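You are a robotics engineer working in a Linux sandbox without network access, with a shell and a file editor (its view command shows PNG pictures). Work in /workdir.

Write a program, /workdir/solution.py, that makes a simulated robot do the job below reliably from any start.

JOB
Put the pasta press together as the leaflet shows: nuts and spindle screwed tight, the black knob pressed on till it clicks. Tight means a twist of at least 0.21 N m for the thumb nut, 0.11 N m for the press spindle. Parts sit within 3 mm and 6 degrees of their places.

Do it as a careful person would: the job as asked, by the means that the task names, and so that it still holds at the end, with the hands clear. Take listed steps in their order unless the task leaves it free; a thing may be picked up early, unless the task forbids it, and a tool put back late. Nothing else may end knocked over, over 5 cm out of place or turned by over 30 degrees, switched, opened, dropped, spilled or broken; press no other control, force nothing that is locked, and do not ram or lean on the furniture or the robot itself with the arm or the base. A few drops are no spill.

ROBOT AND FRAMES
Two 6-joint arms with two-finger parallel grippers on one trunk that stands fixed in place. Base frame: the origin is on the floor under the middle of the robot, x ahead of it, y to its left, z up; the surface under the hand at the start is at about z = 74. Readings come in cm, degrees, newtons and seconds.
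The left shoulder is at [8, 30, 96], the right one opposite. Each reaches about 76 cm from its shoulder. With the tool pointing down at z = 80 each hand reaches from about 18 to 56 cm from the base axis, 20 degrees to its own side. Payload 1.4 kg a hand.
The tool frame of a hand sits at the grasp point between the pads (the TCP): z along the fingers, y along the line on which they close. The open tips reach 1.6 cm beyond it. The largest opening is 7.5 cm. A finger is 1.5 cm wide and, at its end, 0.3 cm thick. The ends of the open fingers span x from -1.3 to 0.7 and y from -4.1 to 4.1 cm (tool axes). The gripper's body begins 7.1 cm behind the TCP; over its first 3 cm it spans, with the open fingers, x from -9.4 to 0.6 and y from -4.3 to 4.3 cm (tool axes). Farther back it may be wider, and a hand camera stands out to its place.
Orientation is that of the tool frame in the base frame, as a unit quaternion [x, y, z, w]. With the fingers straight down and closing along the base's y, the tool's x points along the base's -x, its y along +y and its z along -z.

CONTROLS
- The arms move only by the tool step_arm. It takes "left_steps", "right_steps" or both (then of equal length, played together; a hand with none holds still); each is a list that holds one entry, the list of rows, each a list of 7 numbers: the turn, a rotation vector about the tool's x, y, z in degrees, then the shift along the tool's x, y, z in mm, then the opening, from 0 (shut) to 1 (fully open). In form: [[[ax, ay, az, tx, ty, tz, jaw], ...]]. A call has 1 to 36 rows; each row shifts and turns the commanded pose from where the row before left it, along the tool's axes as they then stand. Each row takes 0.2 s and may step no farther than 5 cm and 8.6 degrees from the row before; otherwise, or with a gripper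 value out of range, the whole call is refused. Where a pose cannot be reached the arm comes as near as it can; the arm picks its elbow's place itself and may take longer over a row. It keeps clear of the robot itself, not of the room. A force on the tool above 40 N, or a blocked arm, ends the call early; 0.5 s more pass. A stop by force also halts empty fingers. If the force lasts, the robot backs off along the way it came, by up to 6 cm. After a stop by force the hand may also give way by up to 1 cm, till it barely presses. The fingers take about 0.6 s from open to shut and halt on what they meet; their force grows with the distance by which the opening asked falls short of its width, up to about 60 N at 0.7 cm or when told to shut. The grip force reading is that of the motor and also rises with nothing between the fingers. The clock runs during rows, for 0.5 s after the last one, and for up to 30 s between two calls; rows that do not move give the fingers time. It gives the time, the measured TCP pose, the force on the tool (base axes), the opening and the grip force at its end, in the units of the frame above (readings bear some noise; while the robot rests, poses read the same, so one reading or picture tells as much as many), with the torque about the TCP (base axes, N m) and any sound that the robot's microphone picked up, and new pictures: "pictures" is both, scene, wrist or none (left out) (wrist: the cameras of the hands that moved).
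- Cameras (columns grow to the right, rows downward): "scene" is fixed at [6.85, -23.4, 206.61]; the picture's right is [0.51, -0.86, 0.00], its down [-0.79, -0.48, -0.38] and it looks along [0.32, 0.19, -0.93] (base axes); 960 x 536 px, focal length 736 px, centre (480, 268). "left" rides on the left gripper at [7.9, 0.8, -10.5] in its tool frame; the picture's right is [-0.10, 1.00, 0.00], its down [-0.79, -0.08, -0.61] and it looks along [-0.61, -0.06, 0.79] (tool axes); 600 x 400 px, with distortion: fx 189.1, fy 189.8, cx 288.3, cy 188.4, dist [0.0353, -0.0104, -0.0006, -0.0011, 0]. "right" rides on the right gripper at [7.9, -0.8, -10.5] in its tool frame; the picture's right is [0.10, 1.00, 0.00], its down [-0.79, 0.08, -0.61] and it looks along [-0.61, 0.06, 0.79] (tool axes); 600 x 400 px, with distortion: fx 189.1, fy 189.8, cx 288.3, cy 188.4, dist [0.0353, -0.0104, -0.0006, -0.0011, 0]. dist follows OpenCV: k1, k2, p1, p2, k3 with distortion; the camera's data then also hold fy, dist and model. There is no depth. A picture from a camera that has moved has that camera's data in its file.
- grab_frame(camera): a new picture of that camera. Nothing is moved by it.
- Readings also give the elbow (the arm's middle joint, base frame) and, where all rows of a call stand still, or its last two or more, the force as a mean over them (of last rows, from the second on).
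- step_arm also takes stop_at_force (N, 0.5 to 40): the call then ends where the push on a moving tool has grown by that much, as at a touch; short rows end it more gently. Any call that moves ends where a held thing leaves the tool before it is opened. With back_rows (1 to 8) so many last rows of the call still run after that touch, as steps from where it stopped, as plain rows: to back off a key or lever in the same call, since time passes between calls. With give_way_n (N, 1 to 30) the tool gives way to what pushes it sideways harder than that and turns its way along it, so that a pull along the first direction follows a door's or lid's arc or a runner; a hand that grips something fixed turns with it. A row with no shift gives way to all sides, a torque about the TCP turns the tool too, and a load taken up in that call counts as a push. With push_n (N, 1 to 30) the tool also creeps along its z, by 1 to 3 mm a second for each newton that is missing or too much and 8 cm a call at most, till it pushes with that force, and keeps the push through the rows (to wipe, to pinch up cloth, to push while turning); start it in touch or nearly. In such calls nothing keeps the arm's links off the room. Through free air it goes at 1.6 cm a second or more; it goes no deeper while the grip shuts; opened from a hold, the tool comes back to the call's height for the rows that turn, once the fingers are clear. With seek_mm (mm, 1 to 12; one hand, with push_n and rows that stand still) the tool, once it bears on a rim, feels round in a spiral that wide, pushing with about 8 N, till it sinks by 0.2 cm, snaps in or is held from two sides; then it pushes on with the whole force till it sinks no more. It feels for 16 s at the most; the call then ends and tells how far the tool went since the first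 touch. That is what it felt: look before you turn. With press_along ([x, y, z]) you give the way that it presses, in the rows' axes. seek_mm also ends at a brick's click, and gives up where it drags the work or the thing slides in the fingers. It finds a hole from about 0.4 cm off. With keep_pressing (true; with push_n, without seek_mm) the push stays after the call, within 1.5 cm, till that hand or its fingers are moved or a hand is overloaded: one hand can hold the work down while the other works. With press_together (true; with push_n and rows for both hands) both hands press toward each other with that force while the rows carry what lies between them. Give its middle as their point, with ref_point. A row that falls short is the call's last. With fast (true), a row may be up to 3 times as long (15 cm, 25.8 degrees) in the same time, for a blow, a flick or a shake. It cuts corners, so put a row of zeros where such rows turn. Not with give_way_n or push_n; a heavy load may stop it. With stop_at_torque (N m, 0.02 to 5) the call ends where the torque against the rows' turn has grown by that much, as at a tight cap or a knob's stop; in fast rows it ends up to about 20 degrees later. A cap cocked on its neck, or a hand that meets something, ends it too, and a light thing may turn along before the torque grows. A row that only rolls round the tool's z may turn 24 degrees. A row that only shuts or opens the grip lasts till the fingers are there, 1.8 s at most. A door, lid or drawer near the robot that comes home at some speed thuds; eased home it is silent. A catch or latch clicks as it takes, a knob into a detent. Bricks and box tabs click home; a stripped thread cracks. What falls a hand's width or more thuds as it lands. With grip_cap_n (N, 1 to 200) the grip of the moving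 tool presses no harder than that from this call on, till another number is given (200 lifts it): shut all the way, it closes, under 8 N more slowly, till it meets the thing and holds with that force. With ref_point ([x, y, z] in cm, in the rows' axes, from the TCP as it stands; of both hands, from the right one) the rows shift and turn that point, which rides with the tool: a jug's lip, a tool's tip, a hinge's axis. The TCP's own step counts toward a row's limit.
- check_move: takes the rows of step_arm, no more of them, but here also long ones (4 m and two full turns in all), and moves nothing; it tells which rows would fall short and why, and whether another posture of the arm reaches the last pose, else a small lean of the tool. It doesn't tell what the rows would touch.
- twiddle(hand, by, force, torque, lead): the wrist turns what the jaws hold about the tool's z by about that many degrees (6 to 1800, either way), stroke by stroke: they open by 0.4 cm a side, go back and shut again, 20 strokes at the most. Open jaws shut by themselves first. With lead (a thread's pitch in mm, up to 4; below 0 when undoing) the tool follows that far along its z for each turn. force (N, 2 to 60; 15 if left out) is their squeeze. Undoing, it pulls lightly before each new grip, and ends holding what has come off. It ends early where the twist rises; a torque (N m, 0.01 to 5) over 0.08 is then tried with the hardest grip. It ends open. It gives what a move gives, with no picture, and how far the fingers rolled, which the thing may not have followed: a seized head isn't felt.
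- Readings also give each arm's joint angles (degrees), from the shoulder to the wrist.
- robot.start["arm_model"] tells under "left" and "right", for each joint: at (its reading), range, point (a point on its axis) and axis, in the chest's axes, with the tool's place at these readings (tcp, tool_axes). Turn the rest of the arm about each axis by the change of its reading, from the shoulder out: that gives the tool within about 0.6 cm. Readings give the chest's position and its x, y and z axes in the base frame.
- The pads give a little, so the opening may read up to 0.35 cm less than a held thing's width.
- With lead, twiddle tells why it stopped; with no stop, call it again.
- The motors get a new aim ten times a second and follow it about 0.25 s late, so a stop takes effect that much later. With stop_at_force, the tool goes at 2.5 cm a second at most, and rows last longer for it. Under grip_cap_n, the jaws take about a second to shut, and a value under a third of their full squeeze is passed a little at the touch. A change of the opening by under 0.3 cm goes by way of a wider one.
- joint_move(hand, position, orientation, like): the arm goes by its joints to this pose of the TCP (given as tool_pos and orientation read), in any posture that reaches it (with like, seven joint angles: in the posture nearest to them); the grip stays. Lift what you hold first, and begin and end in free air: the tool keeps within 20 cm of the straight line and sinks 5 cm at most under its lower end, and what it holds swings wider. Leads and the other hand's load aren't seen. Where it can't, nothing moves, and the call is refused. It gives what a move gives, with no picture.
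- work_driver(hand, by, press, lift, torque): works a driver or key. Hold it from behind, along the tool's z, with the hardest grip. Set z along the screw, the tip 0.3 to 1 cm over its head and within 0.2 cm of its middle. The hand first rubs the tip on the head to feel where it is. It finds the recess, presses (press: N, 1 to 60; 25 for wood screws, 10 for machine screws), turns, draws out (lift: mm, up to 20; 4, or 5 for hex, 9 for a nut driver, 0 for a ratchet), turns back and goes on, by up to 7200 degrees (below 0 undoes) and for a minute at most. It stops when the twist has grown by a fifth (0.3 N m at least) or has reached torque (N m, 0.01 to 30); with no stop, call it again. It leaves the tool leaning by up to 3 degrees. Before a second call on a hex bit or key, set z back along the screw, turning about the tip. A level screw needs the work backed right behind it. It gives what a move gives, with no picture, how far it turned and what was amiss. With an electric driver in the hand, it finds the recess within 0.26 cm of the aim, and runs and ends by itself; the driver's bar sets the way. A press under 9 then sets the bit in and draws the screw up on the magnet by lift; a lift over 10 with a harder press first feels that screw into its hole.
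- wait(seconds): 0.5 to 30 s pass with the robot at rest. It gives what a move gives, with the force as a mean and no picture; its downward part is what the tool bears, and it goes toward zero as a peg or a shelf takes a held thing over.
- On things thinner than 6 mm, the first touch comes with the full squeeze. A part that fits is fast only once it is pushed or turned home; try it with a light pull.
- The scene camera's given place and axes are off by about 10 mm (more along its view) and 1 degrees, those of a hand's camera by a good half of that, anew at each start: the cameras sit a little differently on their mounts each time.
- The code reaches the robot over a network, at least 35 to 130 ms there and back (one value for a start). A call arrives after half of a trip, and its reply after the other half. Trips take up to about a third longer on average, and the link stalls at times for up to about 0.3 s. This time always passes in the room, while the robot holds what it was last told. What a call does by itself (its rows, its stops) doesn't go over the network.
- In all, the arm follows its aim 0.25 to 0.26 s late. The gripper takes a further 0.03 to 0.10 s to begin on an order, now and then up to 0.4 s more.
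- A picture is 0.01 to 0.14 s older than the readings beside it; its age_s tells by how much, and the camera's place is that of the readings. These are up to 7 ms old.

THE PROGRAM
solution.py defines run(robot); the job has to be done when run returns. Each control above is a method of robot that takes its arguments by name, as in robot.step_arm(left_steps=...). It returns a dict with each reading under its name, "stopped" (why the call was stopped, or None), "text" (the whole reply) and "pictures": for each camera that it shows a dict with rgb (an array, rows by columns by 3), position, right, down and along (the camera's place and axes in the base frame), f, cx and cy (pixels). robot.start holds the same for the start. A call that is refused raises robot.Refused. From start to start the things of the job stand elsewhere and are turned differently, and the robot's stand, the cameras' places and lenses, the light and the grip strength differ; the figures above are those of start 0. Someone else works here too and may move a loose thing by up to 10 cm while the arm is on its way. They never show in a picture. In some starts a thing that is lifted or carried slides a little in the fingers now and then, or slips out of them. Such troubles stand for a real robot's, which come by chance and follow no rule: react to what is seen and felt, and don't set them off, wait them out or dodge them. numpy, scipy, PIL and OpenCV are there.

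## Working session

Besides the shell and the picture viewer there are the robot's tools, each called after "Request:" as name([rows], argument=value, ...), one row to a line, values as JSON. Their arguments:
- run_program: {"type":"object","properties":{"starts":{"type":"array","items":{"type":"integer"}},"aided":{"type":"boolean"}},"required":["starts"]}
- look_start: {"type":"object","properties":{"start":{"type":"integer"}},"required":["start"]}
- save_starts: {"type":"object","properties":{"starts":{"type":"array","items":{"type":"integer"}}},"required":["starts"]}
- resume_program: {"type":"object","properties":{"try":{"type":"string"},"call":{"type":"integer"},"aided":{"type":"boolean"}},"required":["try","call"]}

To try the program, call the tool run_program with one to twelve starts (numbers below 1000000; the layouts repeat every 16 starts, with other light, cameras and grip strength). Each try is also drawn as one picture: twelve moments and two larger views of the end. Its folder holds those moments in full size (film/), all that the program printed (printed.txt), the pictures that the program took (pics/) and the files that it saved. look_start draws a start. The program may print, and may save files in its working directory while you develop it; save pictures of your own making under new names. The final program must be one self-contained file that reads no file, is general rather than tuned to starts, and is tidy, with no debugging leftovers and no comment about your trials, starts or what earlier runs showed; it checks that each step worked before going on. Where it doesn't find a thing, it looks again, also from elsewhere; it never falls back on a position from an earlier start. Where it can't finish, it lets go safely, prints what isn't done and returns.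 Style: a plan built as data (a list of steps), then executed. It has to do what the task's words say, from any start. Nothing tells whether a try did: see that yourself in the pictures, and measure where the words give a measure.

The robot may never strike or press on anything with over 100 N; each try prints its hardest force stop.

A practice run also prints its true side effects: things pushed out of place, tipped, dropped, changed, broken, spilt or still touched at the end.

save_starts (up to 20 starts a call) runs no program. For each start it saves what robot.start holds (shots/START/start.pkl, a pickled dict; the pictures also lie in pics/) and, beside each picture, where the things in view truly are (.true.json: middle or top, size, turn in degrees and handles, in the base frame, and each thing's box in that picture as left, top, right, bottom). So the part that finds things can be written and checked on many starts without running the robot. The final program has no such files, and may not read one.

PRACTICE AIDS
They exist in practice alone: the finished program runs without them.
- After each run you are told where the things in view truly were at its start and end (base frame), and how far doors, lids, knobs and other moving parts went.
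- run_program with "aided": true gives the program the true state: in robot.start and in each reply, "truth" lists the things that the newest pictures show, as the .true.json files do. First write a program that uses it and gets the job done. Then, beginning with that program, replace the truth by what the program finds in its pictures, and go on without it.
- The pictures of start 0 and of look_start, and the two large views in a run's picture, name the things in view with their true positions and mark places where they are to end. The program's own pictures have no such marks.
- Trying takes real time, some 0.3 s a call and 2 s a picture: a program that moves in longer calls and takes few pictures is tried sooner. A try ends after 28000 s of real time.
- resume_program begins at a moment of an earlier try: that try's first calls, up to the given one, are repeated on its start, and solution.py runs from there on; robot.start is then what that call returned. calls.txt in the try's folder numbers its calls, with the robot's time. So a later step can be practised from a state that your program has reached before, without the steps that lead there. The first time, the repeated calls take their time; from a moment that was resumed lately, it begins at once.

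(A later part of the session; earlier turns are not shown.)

Request:
run_program(starts=[17,18,20,22,24,25,26,27,28,29,30,31], aided=true)

```text
start 17: the program ran to its end; ended at 7 s after 3 calls; force stops 0; side effects: none; picture: runs/005_start17/film.png
truly, at the start (base frame, cm): pasta die middle [34.7, -0.3, 75.0], turned -82.0 degrees; press barrel middle [39.7, 27.7, 78.2], turned -124.0 degrees; press piston middle [48.6, 21.4, 76.1], turned -98.0 degrees; press yoke middle [35.7, -13.5, 75.1], turned -71.0 degrees; hand wheel middle [43.4, -27.5, 75.1], turned -89.0 degrees; thumb nut middle [41.1, 8.5, 74.8], turned -125.0 degrees; thumb nut middle [51.6, -19.6, 74.8], turned -77.0 degrees; press spindle middle [48.5, -38.0, 80.3], turned -90.0 degrees; spindle knob middle [47.6, 7.3, 75.0], turned -81.0 degrees; leaflet middle [73.9, -0.5, 87.3], turned -86.0 degrees
truly, at the end (base frame, cm): pasta die middle [34.7, -0.3, 75.0], turned -82.0 degrees; press barrel middle [39.7, 27.7, 78.2], turned -124.0 degrees; press piston middle [48.6, 21.4, 76.1], turned -98.0 degrees; press yoke middle [35.7, -13.5, 75.1], turned -71.0 degrees; hand wheel middle [43.4, -27.5, 75.1], turned -89.0 degrees; thumb nut middle [41.1, 8.5, 74.8], turned -125.0 degrees; thumb nut middle [51.6, -19.6, 74.8], turned -77.0 degrees; press spindle middle [48.5, -38.0, 80.3], turned -90.0 degrees; spindle knob middle [47.6, 7.3, 75.0], turned -81.0 degrees; leaflet middle [73.9, -0.5, 87.3], turned -86.0 degrees

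start 18: the program ran to its end; ended at 7 s after 3 calls; force stops 0; side effects: none; picture: runs/005_start18/film.png
truly, at the start (base frame, cm): pasta die middle [33.2, 1.4, 75.0], turned -78.0 degrees; press barrel middle [39.7, 27.3, 78.2], turned -90.0 degrees; press piston middle [47.0, 21.2, 76.1], turned -108.0 degrees; press yoke middle [40.5, -18.4, 75.1], turned -72.0 degrees; hand wheel middle [63.5, -19.1, 75.1], turned -102.0 degrees; thumb nut middle [61.3, 6.2, 74.8], turned -121.0 degrees; thumb nut middle [50.5, -23.2, 74.8], turned -83.0 degrees; press spindle middle [48.5, -38.0, 80.3], turned -90.0 degrees; spindle knob middle [43.3, 10.2, 75.0], turned -113.0 degrees
truly, at the end (base frame, cm): pasta die middle [33.2, 1.4, 75.0], turned -78.0 degrees; press barrel middle [39.7, 27.3, 78.2], turned -90.0 degrees; press piston middle [47.0, 21.2, 76.1], turned -108.0 degrees; press yoke middle [40.5, -18.4, 75.1], turned -72.0 degrees; hand wheel middle [63.5, -19.1, 75.1], turned -102.0 degrees; thumb nut middle [61.3, 6.2, 74.8], turned -121.0 degrees; thumb nut middle [50.5, -23.2, 74.8], turned -83.0 degrees; press spindle middle [48.5, -38.0, 80.3], turned -90.0 degrees; spindle knob middle [43.3, 10.2, 75.0], turned -113.0 degrees

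start 20: the program ran to its end; ended at 7 s after 3 calls; force stops 0; side effects: none; picture: runs/005_start20/film.png
truly, at the start (base frame, cm): pasta die middle [39.3, 7.0, 75.0], turned -73.0 degrees; press barrel middle [47.0, 30.2, 78.2], turned -125.0 degrees; press piston middle [45.6, 18.3, 76.1], turned -124.0 degrees; press yoke middle [43.6, -22.4, 75.1], turned -58.0 degrees; hand wheel middle [63.6, -21.4, 75.1], turned -110.0 degrees; thumb nut middle [48.7, 8.2, 74.8], turned -81.0 degrees; thumb nut middle [53.0, -23.9, 74.8], turned -101.0 degrees; press spindle middle [48.5, -38.0, 80.3], turned -90.0 degrees; spindle knob middle [53.6, 7.1, 75.0], turned -79.0 degrees; leaflet middle [75.4, 9.0, 87.3], turned -92.0 degrees
truly, at the end (base frame, cm): pasta die middle [39.3, 7.0, 75.0], turned -73.0 degrees; press barrel middle [47.0, 30.2, 78.2], turned -125.0 degrees; press piston middle [45.6, 18.3, 76.1], turned -124.0 degrees; press yoke middle [43.6, -22.4, 75.1], turned -58.0 degrees; hand wheel middle [63.6, -21.4, 75.1], turned -110.0 degrees; thumb nut middle [48.7, 8.2, 74.8], turned -81.0 degrees; thumb nut middle [53.0, -23.9, 74.8], turned -101.0 degrees; press spindle middle [48.5, -38.0, 80.3], turned -90.0 degrees; spindle knob middle [53.6, 7.1, 75.0], turned -79.0 degrees; leaflet middle [75.4, 9.0, 87.3], turned -92.0 degrees

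start 22: the program ran to its end; ended at 7 s after 3 calls; force stops 0; side effects: none; picture: runs/005_start22/film.png
truly, at the start (base frame, cm): pasta die middle [47.7, 11.2, 75.0], turned -74.0 degrees; press barrel middle [65.9, 13.6, 78.2], turned -73.0 degrees; press piston middle [37.0, 14.6, 76.1], turned -72.0 degrees; press yoke middle [38.7, -14.6, 75.1], turned -92.0 degrees; hand wheel middle [57.8, -28.8, 75.1], turned -85.0 degrees; thumb nut middle [61.4, 6.5, 74.8], turned -83.0 degrees; thumb nut middle [52.7, -18.3, 74.8], turned -60.0 degrees; spindle knob middle [47.4, 18.0, 75.0], turned -89.0 degrees; leaflet middle [80.6, -14.5, 87.3], turned -71.0 degrees
truly, at the end (base frame, cm): pasta die middle [47.7, 11.2, 75.0], turned -74.0 degrees; press barrel middle [65.9, 13.6, 78.2], turned -73.0 degrees; press piston middle [37.0, 14.6, 76.1], turned -72.0 degrees; press yoke middle [38.7, -14.6, 75.1], turned -92.0 degrees; hand wheel middle [57.8, -28.8, 75.1], turned -85.0 degrees; thumb nut middle [61.4, 6.5, 74.8], turned -83.0 degrees; thumb nut middle [52.7, -18.3, 74.8], turned -60.0 degrees; press spindle middle [48.5, -38.0, 80.3], turned -90.0 degrees; spindle knob middle [47.4, 18.0, 75.0], turned -89.0 degrees; leaflet middle [80.6, -14.5, 87.3], turned -71.0 degrees

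start 24: the program ran to its end; ended at 7 s after 3 calls; force stops 0; side effects: none; picture: runs/005_start24/film.png
truly, at the start (base frame, cm): pasta die middle [36.5, 6.2, 75.0], turned -103.0 degrees; press barrel middle [44.4, 29.9, 78.2], turned -91.0 degrees; press piston middle [40.9, 17.4, 76.1], turned -67.0 degrees; press yoke middle [37.4, -26.3, 75.1], turned -87.0 degrees; hand wheel middle [57.6, -27.4, 75.1], turned -99.0 degrees; thumb nut middle [59.7, 6.4, 74.8], turned -122.0 degrees; thumb nut middle [48.8, -23.5, 74.8], turned -108.0 degrees; press spindle middle [48.5, -38.0, 80.3], turned -90.0 degrees; spindle knob middle [57.7, 15.3, 75.0], turned -74.0 degrees; leaflet middle [76.7, -13.7, 87.3], turned -85.0 degrees
truly, at the end (base frame, cm): pasta die middle [36.5, 6.2, 75.0], turned -103.0 degrees; press barrel middle [44.4, 29.9, 78.2], turned -91.0 degrees; press piston middle [40.9, 17.4, 76.1], turned -67.0 degrees; press yoke middle [37.4, -26.3, 75.1], turned -87.0 degrees; hand wheel middle [57.6, -27.4, 75.1], turned -99.0 degrees; thumb nut middle [59.7, 6.4, 74.8], turned -122.0 degrees; thumb nut middle [48.8, -23.5, 74.8], turned -108.0 degrees; press spindle middle [48.5, -38.0, 80.3], turned -90.0 degrees; spindle knob middle [57.7, 15.3, 75.0], turned -74.0 degrees; leaflet middle [76.7, -13.7, 87.3], turned -85.0 degrees

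start 25: the program ran to its end; ended at 7 s after 3 calls; force stops 0; side effects: none; picture: runs/005_start25/film.png
truly, at the start (base frame, cm): pasta die middle [48.5, 10.4, 75.0], turned -78.0 degrees; press barrel middle [59.4, 22.3, 78.2], turned -88.0 degrees; press piston middle [47.1, 19.9, 76.1], turned -60.0 degrees; press yoke middle [43.6, -23.9, 75.1], turned -101.0 degrees; hand wheel middle [55.7, -27.5, 75.1], turned -85.0 degrees; thumb nut middle [59.2, 5.1, 74.8], turned -99.0 degrees; thumb nut middle [51.3, -17.9, 74.8], turned -98.0 degrees; press spindle middle [48.5, -38.0, 80.3], turned -90.0 degrees; spindle knob middle [54.7, 15.9, 75.0], turned -107.0 degrees; leaflet middle [72.9, -9.1, 87.3], turned -88.0 degrees
truly, at the end (base frame, cm): pasta die middle [48.5, 10.4, 75.0], turned -78.0 degrees; press barrel middle [59.4, 22.3, 78.2], turned -88.0 degrees; press piston middle [47.1, 19.9, 76.1], turned -60.0 degrees; press yoke middle [43.6, -23.9, 75.1], turned -101.0 degrees; hand wheel middle [55.7, -27.5, 75.1], turned -85.0 degrees; thumb nut middle [59.2, 5.1, 74.8], turned -99.0 degrees; thumb nut middle [51.3, -17.9, 74.8], turned -98.0 degrees; press spindle middle [48.5, -38.0, 80.3], turned -90.0 degrees; spindle knob middle [54.7, 15.9, 75.0], turned -107.0 degrees; leaflet middle [72.9, -9.1, 87.3], turned -88.0 degrees

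start 26: the program ran to its end; ended at 7 s after 3 calls; force stops 0; side effects: none; picture: runs/005_start26/film.png
truly, at the start (base frame, cm): pasta die middle [40.7, 9.2, 75.0], turned -124.0 degrees; press barrel middle [56.2, 23.9, 78.2], turned -76.0 degrees; press piston middle [49.6, 10.5, 76.1], turned -93.0 degrees; press yoke middle [44.3, -25.9, 75.1], turned -122.0 degrees; hand wheel middle [57.0, -26.9, 75.1], turned -92.0 degrees; thumb nut middle [56.0, 9.5, 74.8], turned -75.0 degrees; thumb nut middle [62.9, -12.7, 74.8], turned -76.0 degrees; spindle knob middle [57.5, 17.8, 75.0], turned -86.0 degrees
truly, at the end (base frame, cm): pasta die middle [40.7, 9.2, 75.0], turned -124.0 degrees; press barrel middle [56.2, 23.9, 78.2], turned -76.0 degrees; press piston middle [49.6, 10.5, 76.1], turned -93.0 degrees; press yoke middle [44.3, -25.9, 75.1], turned -122.0 degrees; hand wheel middle [57.0, -26.9, 75.1], turned -92.0 degrees; thumb nut middle [56.0, 9.5, 74.8], turned -75.0 degrees; thumb nut middle [62.9, -12.7, 74.8], turned -76.0 degrees; press spindle middle [48.5, -38.0, 80.3], turned -90.0 degrees; spindle knob middle [57.5, 17.8, 75.0], turned -86.0 degrees; leaflet middle [76.9, -2.8, 87.3], turned -88.0 degrees

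start 27: the program ran to its end; ended at 7 s after 3 calls; force stops 0; side effects: none; picture: runs/005_start27/film.png
truly, at the start (base frame, cm): pasta die middle [38.8, -0.3, 75.0], turned -107.0 degrees; press barrel middle [65.3, 12.9, 78.2], turned -109.0 degrees; press piston middle [46.3, 19.4, 76.1], turned -114.0 degrees; press yoke middle [35.2, -24.8, 75.1], turned -90.0 degrees; hand wheel middle [58.5, -31.8, 75.1], turned -92.0 degrees; thumb nut middle [58.0, 7.9, 74.8], turned -125.0 degrees; thumb nut middle [52.4, -23.8, 74.8], turned -83.0 degrees; spindle knob middle [58.2, 18.4, 75.0], turned -128.0 degrees
truly, at the end (base frame, cm): pasta die middle [38.8, -0.3, 75.0], turned -107.0 degrees; press barrel middle [65.3, 12.9, 78.2], turned -109.0 degrees; press piston middle [46.3, 19.4, 76.1], turned -114.0 degrees; press yoke middle [35.2, -24.8, 75.1], turned -90.0 degrees; hand wheel middle [58.5, -31.8, 75.1], turned -92.0 degrees; thumb nut middle [58.0, 7.9, 74.8], turned -125.0 degrees; thumb nut middle [52.4, -23.8, 74.8], turned -83.0 degrees; press spindle middle [48.5, -38.0, 80.3], turned -90.0 degrees; spindle knob middle [58.2, 18.4, 75.0], turned -128.0 degrees

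start 28: the program ran to its end; ended at 7 s after 3 calls; force stops 0; side effects: none; picture: runs/005_start28/film.png
truly, at the start (base frame, cm): pasta die middle [48.4, 9.1, 75.0], turned -66.0 degrees; press barrel middle [64.7, 15.6, 78.2], turned -129.0 degrees; press piston middle [42.7, 18.5, 76.1], turned -99.0 degrees; press yoke middle [43.6, -23.4, 75.1], turned -73.0 degrees; hand wheel middle [57.8, -28.4, 75.1], turned -98.0 degrees; thumb nut middle [56.1, 9.1, 74.8], turned -87.0 degrees; thumb nut middle [55.4, -18.7, 74.8], turned -74.0 degrees; press spindle middle [48.5, -38.0, 80.3], turned -90.0 degrees; spindle knob middle [57.5, 14.9, 75.0], turned -64.0 degrees
truly, at the end (base frame, cm): pasta die middle [48.4, 9.1, 75.0], turned -66.0 degrees; press barrel middle [64.7, 15.6, 78.2], turned -129.0 degrees; press piston middle [42.7, 18.5, 76.1], turned -99.0 degrees; press yoke middle [43.6, -23.4, 75.1], turned -73.0 degrees; hand wheel middle [57.8, -28.4, 75.1], turned -98.0 degrees; thumb nut middle [56.1, 9.1, 74.8], turned -87.0 degrees; thumb nut middle [55.4, -18.7, 74.8], turned -74.0 degrees; press spindle middle [48.5, -38.0, 80.3], turned -90.0 degrees; spindle knob middle [57.5, 14.9, 75.0], turned -64.0 degrees

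start 29: the program ran to its end; ended at 7 s after 3 calls; force stops 0; side effects: none; picture: runs/005_start29/film.png
truly, at the start (base frame, cm): pasta die middle [47.1, 15.0, 75.0], turned -90.0 degrees; press barrel middle [48.6, 33.0, 78.2], turned -77.0 degrees; press piston middle [38.8, 11.6, 76.1], turned -80.0 degrees; press yoke middle [33.5, -15.4, 75.1], turned -106.0 degrees; hand wheel middle [44.7, -18.9, 75.1], turned -101.0 degrees; thumb nut middle [58.8, 11.0, 74.8], turned -66.0 degrees; thumb nut middle [53.7, -14.7, 74.8], turned -92.0 degrees; press spindle middle [48.5, -33.0, 80.3], turned -90.0 degrees; spindle knob middle [65.7, 20.5, 75.0], turned -100.0 degrees
truly, at the end (base frame, cm): pasta die middle [47.1, 15.0, 75.0], turned -90.0 degrees; press barrel middle [48.6, 33.0, 78.2], turned -77.0 degrees; press piston middle [38.8, 11.6, 76.1], turned -80.0 degrees; press yoke middle [33.5, -15.4, 75.1], turned -106.0 degrees; hand wheel middle [44.7, -18.9, 75.1], turned -101.0 degrees; thumb nut middle [58.8, 11.0, 74.8], turned -66.0 degrees; thumb nut middle [53.7, -14.7, 74.8], turned -92.0 degrees; press spindle middle [48.5, -33.0, 80.3], turned -90.0 degrees; spindle knob middle [65.7, 20.5, 75.0], turned -100.0 degrees; leaflet middle [81.4, -9.8, 87.3], turned -74.0 degrees

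start 30: the program ran to its end; ended at 7 s after 3 calls; force stops 0; side effects: none; picture: runs/005_start30/film.png
truly, at the start (base frame, cm): pasta die middle [34.8, -0.8, 75.0], turned -70.0 degrees; press barrel middle [58.6, 27.7, 78.2], turned -62.0 degrees; press piston middle [42.0, 19.1, 76.1], turned -56.0 degrees; press yoke middle [39.9, -27.5, 75.1], turned -127.0 degrees; hand wheel middle [63.6, -17.0, 75.1], turned -57.0 degrees; thumb nut middle [44.6, 12.1, 74.8], turned -86.0 degrees; thumb nut middle [51.6, -23.6, 74.8], turned -108.0 degrees; press spindle middle [48.5, -38.0, 80.3], turned -90.0 degrees; spindle knob middle [53.3, 12.4, 75.0], turned -109.0 degrees
truly, at the end (base frame, cm): pasta die middle [34.8, -0.8, 75.0], turned -70.0 degrees; press barrel middle [58.6, 27.7, 78.2], turned -62.0 degrees; press piston middle [42.0, 19.1, 76.1], turned -56.0 degrees; press yoke middle [39.9, -27.5, 75.1], turned -127.0 degrees; hand wheel middle [63.6, -17.0, 75.1], turned -57.0 degrees; thumb nut middle [44.6, 12.1, 74.8], turned -86.0 degrees; thumb nut middle [51.6, -23.6, 74.8], turned -108.0 degrees; press spindle middle [48.5, -38.0, 80.3], turned -90.0 degrees; spindle knob middle [53.3, 12.4, 75.0], turned -109.0 degrees

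start 31: the program ran to its end; ended at 7 s after 3 calls; force stops 0; side effects: none; picture: runs/005_start31/film.png
truly, at the start (base frame, cm): pasta die middle [39.0, 11.7, 75.0], turned -116.0 degrees; press barrel middle [45.5, 29.5, 78.2], turned -79.0 degrees; press piston middle [47.2, 10.7, 76.1], turned -84.0 degrees; press yoke middle [41.6, -17.3, 75.1], turned -78.0 degrees; hand wheel middle [54.5, -28.5, 75.1], turned -92.0 degrees; thumb nut middle [54.6, 11.4, 74.8], turned -98.0 degrees; thumb nut middle [54.2, -19.7, 74.8], turned -70.0 degrees; press spindle middle [48.5, -38.0, 80.3], turned -90.0 degrees; spindle knob middle [52.4, 16.8, 75.0], turned -70.0 degrees; leaflet middle [78.6, -14.9, 87.3], turned -70.0 degrees
truly, at the end (base frame, cm): pasta die middle [39.0, 11.7, 75.0], turned -116.0 degrees; press barrel middle [45.5, 29.5, 78.2], turned -79.0 degrees; press piston middle [47.2, 10.7, 76.1], turned -84.0 degrees; press yoke middle [41.6, -17.3, 75.1], turned -78.0 degrees; hand wheel middle [54.5, -28.5, 75.1], turned -92.0 degrees; thumb nut middle [54.6, 11.4, 74.8], turned -98.0 degrees; thumb nut middle [54.2, -19.7, 74.8], turned -70.0 degrees; press spindle middle [48.5, -38.0, 80.3], turned -90.0 degrees; spindle knob middle [52.4, 16.8, 75.0], turned -70.0 degrees; leaflet middle [78.6, -14.9, 87.3], turned -70.0 degrees
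```

```bash
cd /workdir && ls -la . src tmp runs && cat src/a_geom.py src/b_shapes.py
```

```text
.:
total 44
drwxr-xr-x  8 agent agent 4096 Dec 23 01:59 .
drwxr-xr-x 22 root  root  4096 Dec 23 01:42 ..
drwxr-xr-x  2 agent agent 4096 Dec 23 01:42 pics
drwxr-xr-x 20 agent agent 4096 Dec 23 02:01 runs
drwxr-xr-x 18 agent agent 4096 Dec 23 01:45 shots
-rw-r--r--  1 agent agent 4202 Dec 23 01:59 solution.py
drwxr-xr-x  2 agent agent 4096 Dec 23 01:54 src
drwxr-xr-x  3 agent agent 4096 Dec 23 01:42 start0
drwxr-xr-x  2 agent agent 4096 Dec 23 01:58 tmp

runs:
total 80
drwxr-xr-x 20 agent agent 4096 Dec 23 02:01 .
drwxr-xr-x  8 agent agent 4096 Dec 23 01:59 ..
drwxr-xr-x  3 agent agent 4096 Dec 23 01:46 002_start3
drwxr-xr-x  4 agent agent 4096 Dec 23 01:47 003_start0
drwxr-xr-x  4 agent agent 4096 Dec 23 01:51 004_start0
drwxr-xr-x  4 agent agent 4096 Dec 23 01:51 004_start3
drwxr-xr-x  4 agent agent 4096 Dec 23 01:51 004_start5
drwxr-xr-x  4 agent agent 4096 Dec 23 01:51 004_start7
drwxr-xr-x  4 agent agent 4096 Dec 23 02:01 005_start17
drwxr-xr-x  4 agent agent 4096 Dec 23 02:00 005_start18
drwxr-xr-x  4 agent agent 4096 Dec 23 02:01 005_start20
drwxr-xr-x  4 agent agent 4096 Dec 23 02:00 005_start22
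drwxr-xr-x  4 agent agent 4096 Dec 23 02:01 005_start24
drwxr-xr-x  4 agent agent 4096 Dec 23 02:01 005_start25
drwxr-xr-x  4 agent agent 4096 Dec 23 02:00 005_start26
drwxr-xr-x  4 agent agent 4096 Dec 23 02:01 005_start27
drwxr-xr-x  4 agent agent 4096 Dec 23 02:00 005_start28
drwxr-xr-x  4 agent agent 4096 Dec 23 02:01 005_start29
drwxr-xr-x  4 agent agent 4096 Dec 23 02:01 005_start30
drwxr-xr-x  4 agent agent 4096 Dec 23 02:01 005_start31

src:
total 36
drwxr-xr-x 2 agent agent 4096 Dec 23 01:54 .
drwxr-xr-x 8 agent agent 4096 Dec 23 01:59 ..
-rw-r--r-- 1 agent agent 3442 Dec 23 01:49 a_geom.py
-rw-r--r-- 1 agent agent 6140 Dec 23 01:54 b_shapes.py
-rw-r--r-- 1 agent agent 3023 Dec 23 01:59 c_models.py
-rw-r--r-- 1 agent agent 8074 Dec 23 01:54 d_picture.py
-rw-r--r-- 1 agent agent  760 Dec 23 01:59 x_collect.py

tmp:
total 15192
drwxr-xr-x 2 agent agent    4096 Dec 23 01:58 .
drwxr-xr-x 8 agent agent    4096 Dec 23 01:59 ..
-rw-r--r-- 1 agent agent 1396924 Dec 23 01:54 a.png
-rw-r--r-- 1 agent agent  217261 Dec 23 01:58 ba.pkl
-rw-r--r-- 1 agent agent    8205 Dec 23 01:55 ba.py
-rw-r--r-- 1 agent agent     615 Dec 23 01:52 crop.py
-rw-r--r-- 1 agent agent    1346 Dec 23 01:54 dev.py
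-rw-r--r-- 1 agent agent 1912276 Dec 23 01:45 leaf.png
-rw-r--r-- 1 agent agent 2915419 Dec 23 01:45 m0.png
-rw-r--r-- 1 agent agent 2950318 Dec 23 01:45 m1.png
-rw-r--r-- 1 agent agent 3113871 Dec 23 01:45 m2.png
-rw-r--r-- 1 agent agent 2969860 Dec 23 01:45 m3.png
-rw-r--r-- 1 agent agent     519 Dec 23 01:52 mont.py
-rw-r--r-- 1 agent agent    1200 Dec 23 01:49 t1.py
-rw-r--r-- 1 agent agent    1665 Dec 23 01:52 t2.py
-rw-r--r-- 1 agent agent     883 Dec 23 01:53 t3.py
-rw-r--r-- 1 agent agent    1275 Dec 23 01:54 t4.py
-rw-r--r-- 1 agent agent     636 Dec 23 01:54 t5.py
-rw-r--r-- 1 agent agent     666 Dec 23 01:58 t6.py
-rw-r--r-- 1 agent agent    2227 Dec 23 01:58 t7.py
import numpy as np
import cv2
from scipy.spatial.transform import Rotation

UP = np.array([0.0, 0.0, 1.0])
DOWN = np.diag([-1.0, 1.0, -1.0])
SIDE = {"left": -1.0, "right": 1.0}
OTHER = {"left": "right", "right": "left"}


def rot(vector):
    """Rotation matrix of a rotation vector in radians."""
    return cv2.Rodrigues(np.asarray(vector, float))[0]


def rotvec(matrix):
    return Rotation.from_matrix(matrix).as_rotvec()


def turn(axis, degrees):
    return rot(np.eye(3)["xyz".index(axis)] * np.radians(degrees))


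def frame(R=np.eye(3), p=(0.0, 0.0, 0.0)):
    T = np.eye(4)
    T[:3, :3], T[:3, 3] = R, p
    return T


def inv(T):
    return frame(T[:3, :3].T, -T[:3, :3].T @ T[:3, 3])


def apply(T, points):
    return np.asarray(points, float) @ T[:3, :3].T + T[:3, 3]


def shifted(T, by):
    return frame(T[:3, :3], T[:3, 3] + by)


def unit(v):
    return v / np.maximum(np.linalg.norm(v, axis=-1, keepdims=True), 1e-12)


def wrap(degrees, period=360.0):
    return (degrees + period / 2) % period - period / 2


def tool_pose(point, heading, lean):
    """Tool pose with level closing line, the fingers leaning out along the heading."""
    return frame(turn("z", heading) @ turn("y", -lean) @ DOWN, point)


UPPER_ARM, FOREARM, FOREARM_BEND, WRIST = 26.4, 25.224, 13.762, 7.4
WRIST_IN_TOOL = np.array([-4.4, 0.0, -16.63])
JOINT_RANGE = np.array([[-148, 173], [-88, 118], [2, 175], [-88, 88], [2, 178], [-118, 118]], float)


def arm_root(hand):
    return np.array([6.0, -30.0 * SIDE[hand], 96.0])


def bearing(hand, point):
    d = np.asarray(point)[:2] - arm_root(hand)[:2]
    return np.degrees(np.arctan2(d[1], d[0]))


def forward(hand, q):
    """Tool pose, and a point on and the direction of each joint's axis."""
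    s = SIDE[hand]
    Z = turn("z", s * q[0])
    ray = lambda a: Z @ [np.sin(np.radians(a)), 0.0, np.cos(np.radians(a))]
    shoulder = arm_root(hand) + 2.0 * Z[:, 0]
    elbow = shoulder + UPPER_ARM * ray(q[1])
    wrist = elbow + FOREARM * ray(q[1] + q[2] - FOREARM_BEND)
    centre = wrist + WRIST * ray(q[1] + q[2] + q[3])
    A = Z @ turn("y", q[1] + q[2] + q[3] - 180)
    R = A @ turn("x", -s * (q[4] - 90)) @ DOWN @ turn("z", s * q[5])
    points = np.array([arm_root(hand), shoulder, elbow, wrist, centre, centre])
    axes = np.array([s * UP, Z[:, 1], Z[:, 1], Z[:, 1], -s * A[:, 0], s * R[:, 2]])
    return frame(R, centre - R @ WRIST_IN_TOOL), points, axes


def inverse(hand, T):
    """Joint angles for a tool pose, or None where it is too far."""
    s = SIDE[hand]
    centre = apply(T, WRIST_IN_TOOL) - arm_root(hand)
    yaw = np.degrees(np.arctan2(centre[1], centre[0]))
    R = turn("z", -yaw) @ T[:3, :3]
    pitch = np.arctan2(R[0, 2], R[2, 2]) % (2 * np.pi)
    side = np.degrees(np.arcsin(np.clip(R[1, 2], -1, 1)))
    rest = (turn("y", np.degrees(pitch) - 180) @ turn("x", side) @ DOWN).T @ R
    roll = np.degrees(np.arctan2(rest[1, 0], rest[0, 0]))
    x = np.hypot(centre[0], centre[1]) - 2.0 - WRIST * np.sin(pitch)
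    z = centre[2] - WRIST * np.cos(pitch)
    c = (x * x + z * z - UPPER_ARM ** 2 - FOREARM ** 2) / (2 * UPPER_ARM * FOREARM)
    if abs(c) > 1:
        return None
    bend = np.arccos(c)
    lift = np.arctan2(x, z) - np.arctan2(FOREARM * np.sin(bend), UPPER_ARM + FOREARM * c)
    lift, elbow = np.degrees(lift), np.degrees(bend) + FOREARM_BEND
    return np.array([s * yaw, lift, elbow, np.degrees(pitch) - lift - elbow, 90 - s * side, s * roll])
from a_geom import *  # build:drop
from scipy.spatial import ConvexHull

ROOM, GREEN, RED, BRASS, WHITE, BLACK, STEEL, RIM, HOLLOW, BLOCK, HIDDEN = range(11)


class Lathe:
    """A solid of revolution. Its profile of (radius, height) runs up the outside."""

    def __init__(self, profile, paint, at=(0.0, 0.0)):
        self.profile = np.array(profile, float)
        self.paint = np.broadcast_to(paint, len(profile) - 1)
        self.at = np.array([at[0], at[1], 0.0])
        low, high = self.profile[:, 1].min(), self.profile[:, 1].max()
        self.centre = self.at + UP * (low + high) / 2
        self.radius = np.hypot(self.profile[:, 0].max(), (high - low) / 2)

    def faces(self):
        return zip(self.profile[:-1], self.profile[1:], self.paint)

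    def hit(self, eye, rays):
        """Distance along each ray to the solid, and the paint that is met."""
        o = eye - self.at
        best, paint = np.full(len(rays), np.inf), np.zeros(len(rays), int)
        with np.errstate(all="ignore"):
            for (r0, z0), (r1, z1), colour in self.faces():
                if z0 == z1:
                    t = (z0 - o[2]) / rays[:, 2]
                    r = np.hypot(o[0] + t * rays[:, 0], o[1] + t * rays[:, 1])
                    found = [(t, (r - r0) * (r - r1) <= 0)]
                else:
                    slope = (r1 - r0) / (z1 - z0)
                    e, k = r0 + slope * (o[2] - z0), slope * rays[:, 2]
                    a = rays[:, 0] ** 2 + rays[:, 1] ** 2 - k * k
                    b = rays[:, :2] @ o[:2] - e * k
                    root = np.sqrt(b * b - a * (o[:2] @ o[:2] - e * e))
                    found = [(t, (o[2] + t * rays[:, 2] - z0) * (o[2] + t * rays[:, 2] - z1) <= 0)
                             for t in ((-b - root) / a, (-b + root) / a)]
                for t, inside in found:
                    nearer = inside & (t > 0) & (t < best)
                    best[nearer], paint[nearer] = t[nearer], colour
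        return best, paint

    def edges(self, eye, step):
        """Points on the rims and on the outline seen from the eye, with their tangents."""
        o = eye - self.at
        for r, z in self.profile:
            if r > 0:
                a = np.linspace(0, 2 * np.pi, max(8, int(2 * np.pi * r / step)), endpoint=False)
                c, s = np.cos(a), np.sin(a)
                yield self.at + np.c_[r * c, r * s, z + 0 * a], np.c_[-s, c, 0 * a]
        for (r0, z0), (r1, z1), _ in self.faces():
            if z1 > z0:
                c = (r0 + (r1 - r0) * (o[2] - z0) / (z1 - z0)) / max(np.hypot(o[0], o[1]), 1e-6)
                for a in np.arctan2(o[1], o[0]) + np.array([-1, 1]) * np.arccos(c) if abs(c) < 1 else ():
                    out = np.array([np.cos(a), np.sin(a), 0.0])
                    yield along(self.at + r0 * out + z0 * UP, self.at + r1 * out + z1 * UP, step)

    def distance(self, points):
        """Distance of points from the solid, below zero inside it."""
        d = points - self.at
        q = np.c_[np.hypot(d[:, 0], d[:, 1]), d[:, 2]]
        best, inside = np.full(len(q), np.inf), np.zeros(len(q), bool)
        for a, b in zip(self.profile, np.roll(self.profile, -1, 0)):
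            if a[0] > 0 or b[0] > 0:
                t = np.clip((q - a) @ (b - a) / max((b - a) @ (b - a), 1e-9), 0, 1)
                best = np.minimum(best, np.linalg.norm(q - a - t[:, None] * (b - a), axis=1))
            if a[1] != b[1]:
                t = (q[:, 1] - a[1]) / (b[1] - a[1])
                inside ^= ((a[1] > q[:, 1]) != (b[1] > q[:, 1])) & (q[:, 0] < a[0] + t * (b[0] - a[0]))
        return np.where(inside, -best, best)


class Hull:
    """A convex solid, given by its corners."""

    def __init__(self, corners, paint):
        self.corners, self.paint = np.array(corners, float), paint
        hull = ConvexHull(self.corners)
        self.planes = np.unique(hull.equations.round(6), axis=0)
        self.lines = [sorted(set(hull.simplices[i]) & set(hull.simplices[j]))
                      for i, others in enumerate(hull.neighbors) for j in others
                      if i < j and hull.equations[i, :3] @ hull.equations[j, :3] < 0.999]
        self.centre = (self.corners.min(0) + self.corners.max(0)) / 2
        self.radius = np.linalg.norm(self.corners - self.centre, axis=1).max()

    def hit(self, eye, rays):
        rate = rays @ self.planes[:, :3].T
        t = -(self.planes[:, :3] @ eye + self.planes[:, 3]) / np.where(rate == 0, 1e-12, rate)
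        enter = np.where(rate < 0, t, -np.inf).max(1)
        leave = np.where(rate >= 0, t, np.inf).min(1)
        return np.where((enter < leave) & (enter > 0), enter, np.inf), np.full(len(rays), self.paint)

    def edges(self, eye, step):
        for i, j in self.lines if self.paint != HIDDEN else ():
            yield along(self.corners[i], self.corners[j], step)

    def distance(self, points):
        return (points @ self.planes[:, :3].T + self.planes[:, 3]).max(1)


def along(a, b, step):
    n = max(1, int(np.linalg.norm(b - a) / step))
    return a + np.outer((np.arange(n) + 0.5) / n, b - a), np.tile(unit(b - a), (n, 1))


def box(x, y, z, paint, yaw=0.0):
    return Hull(np.array([(a, b, c) for a in x for b in y for c in z]) @ turn("z", yaw).T, paint)


def rod(radius, low, high, paint, at=(0.0, 0.0)):
    return Lathe([(0, low), (radius, low), (radius, high), (0, high)], paint, at)


def cast(bodies, eye, rays):
    """What each ray meets first among bodies, given as (solids, pose): distance, paint, body."""
    depth, paint, owner = np.full(len(rays), np.inf), np.zeros(len(rays), int), np.full(len(rays), -1)
    for index, (solids, pose) in enumerate(bodies):
        o, d = apply(inv(pose), eye), rays @ pose[:3, :3]
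        for solid in solids:
            to = solid.centre - o
            near = np.flatnonzero(to @ to - np.maximum(d @ to, 0) ** 2 < solid.radius ** 2)
            if len(near):
                t, colour = solid.hit(o, d[near])
                first = t < depth[near]
                depth[near[first]], paint[near[first]], owner[near[first]] = t[first], colour[first], index
    return depth, paint, owner
```

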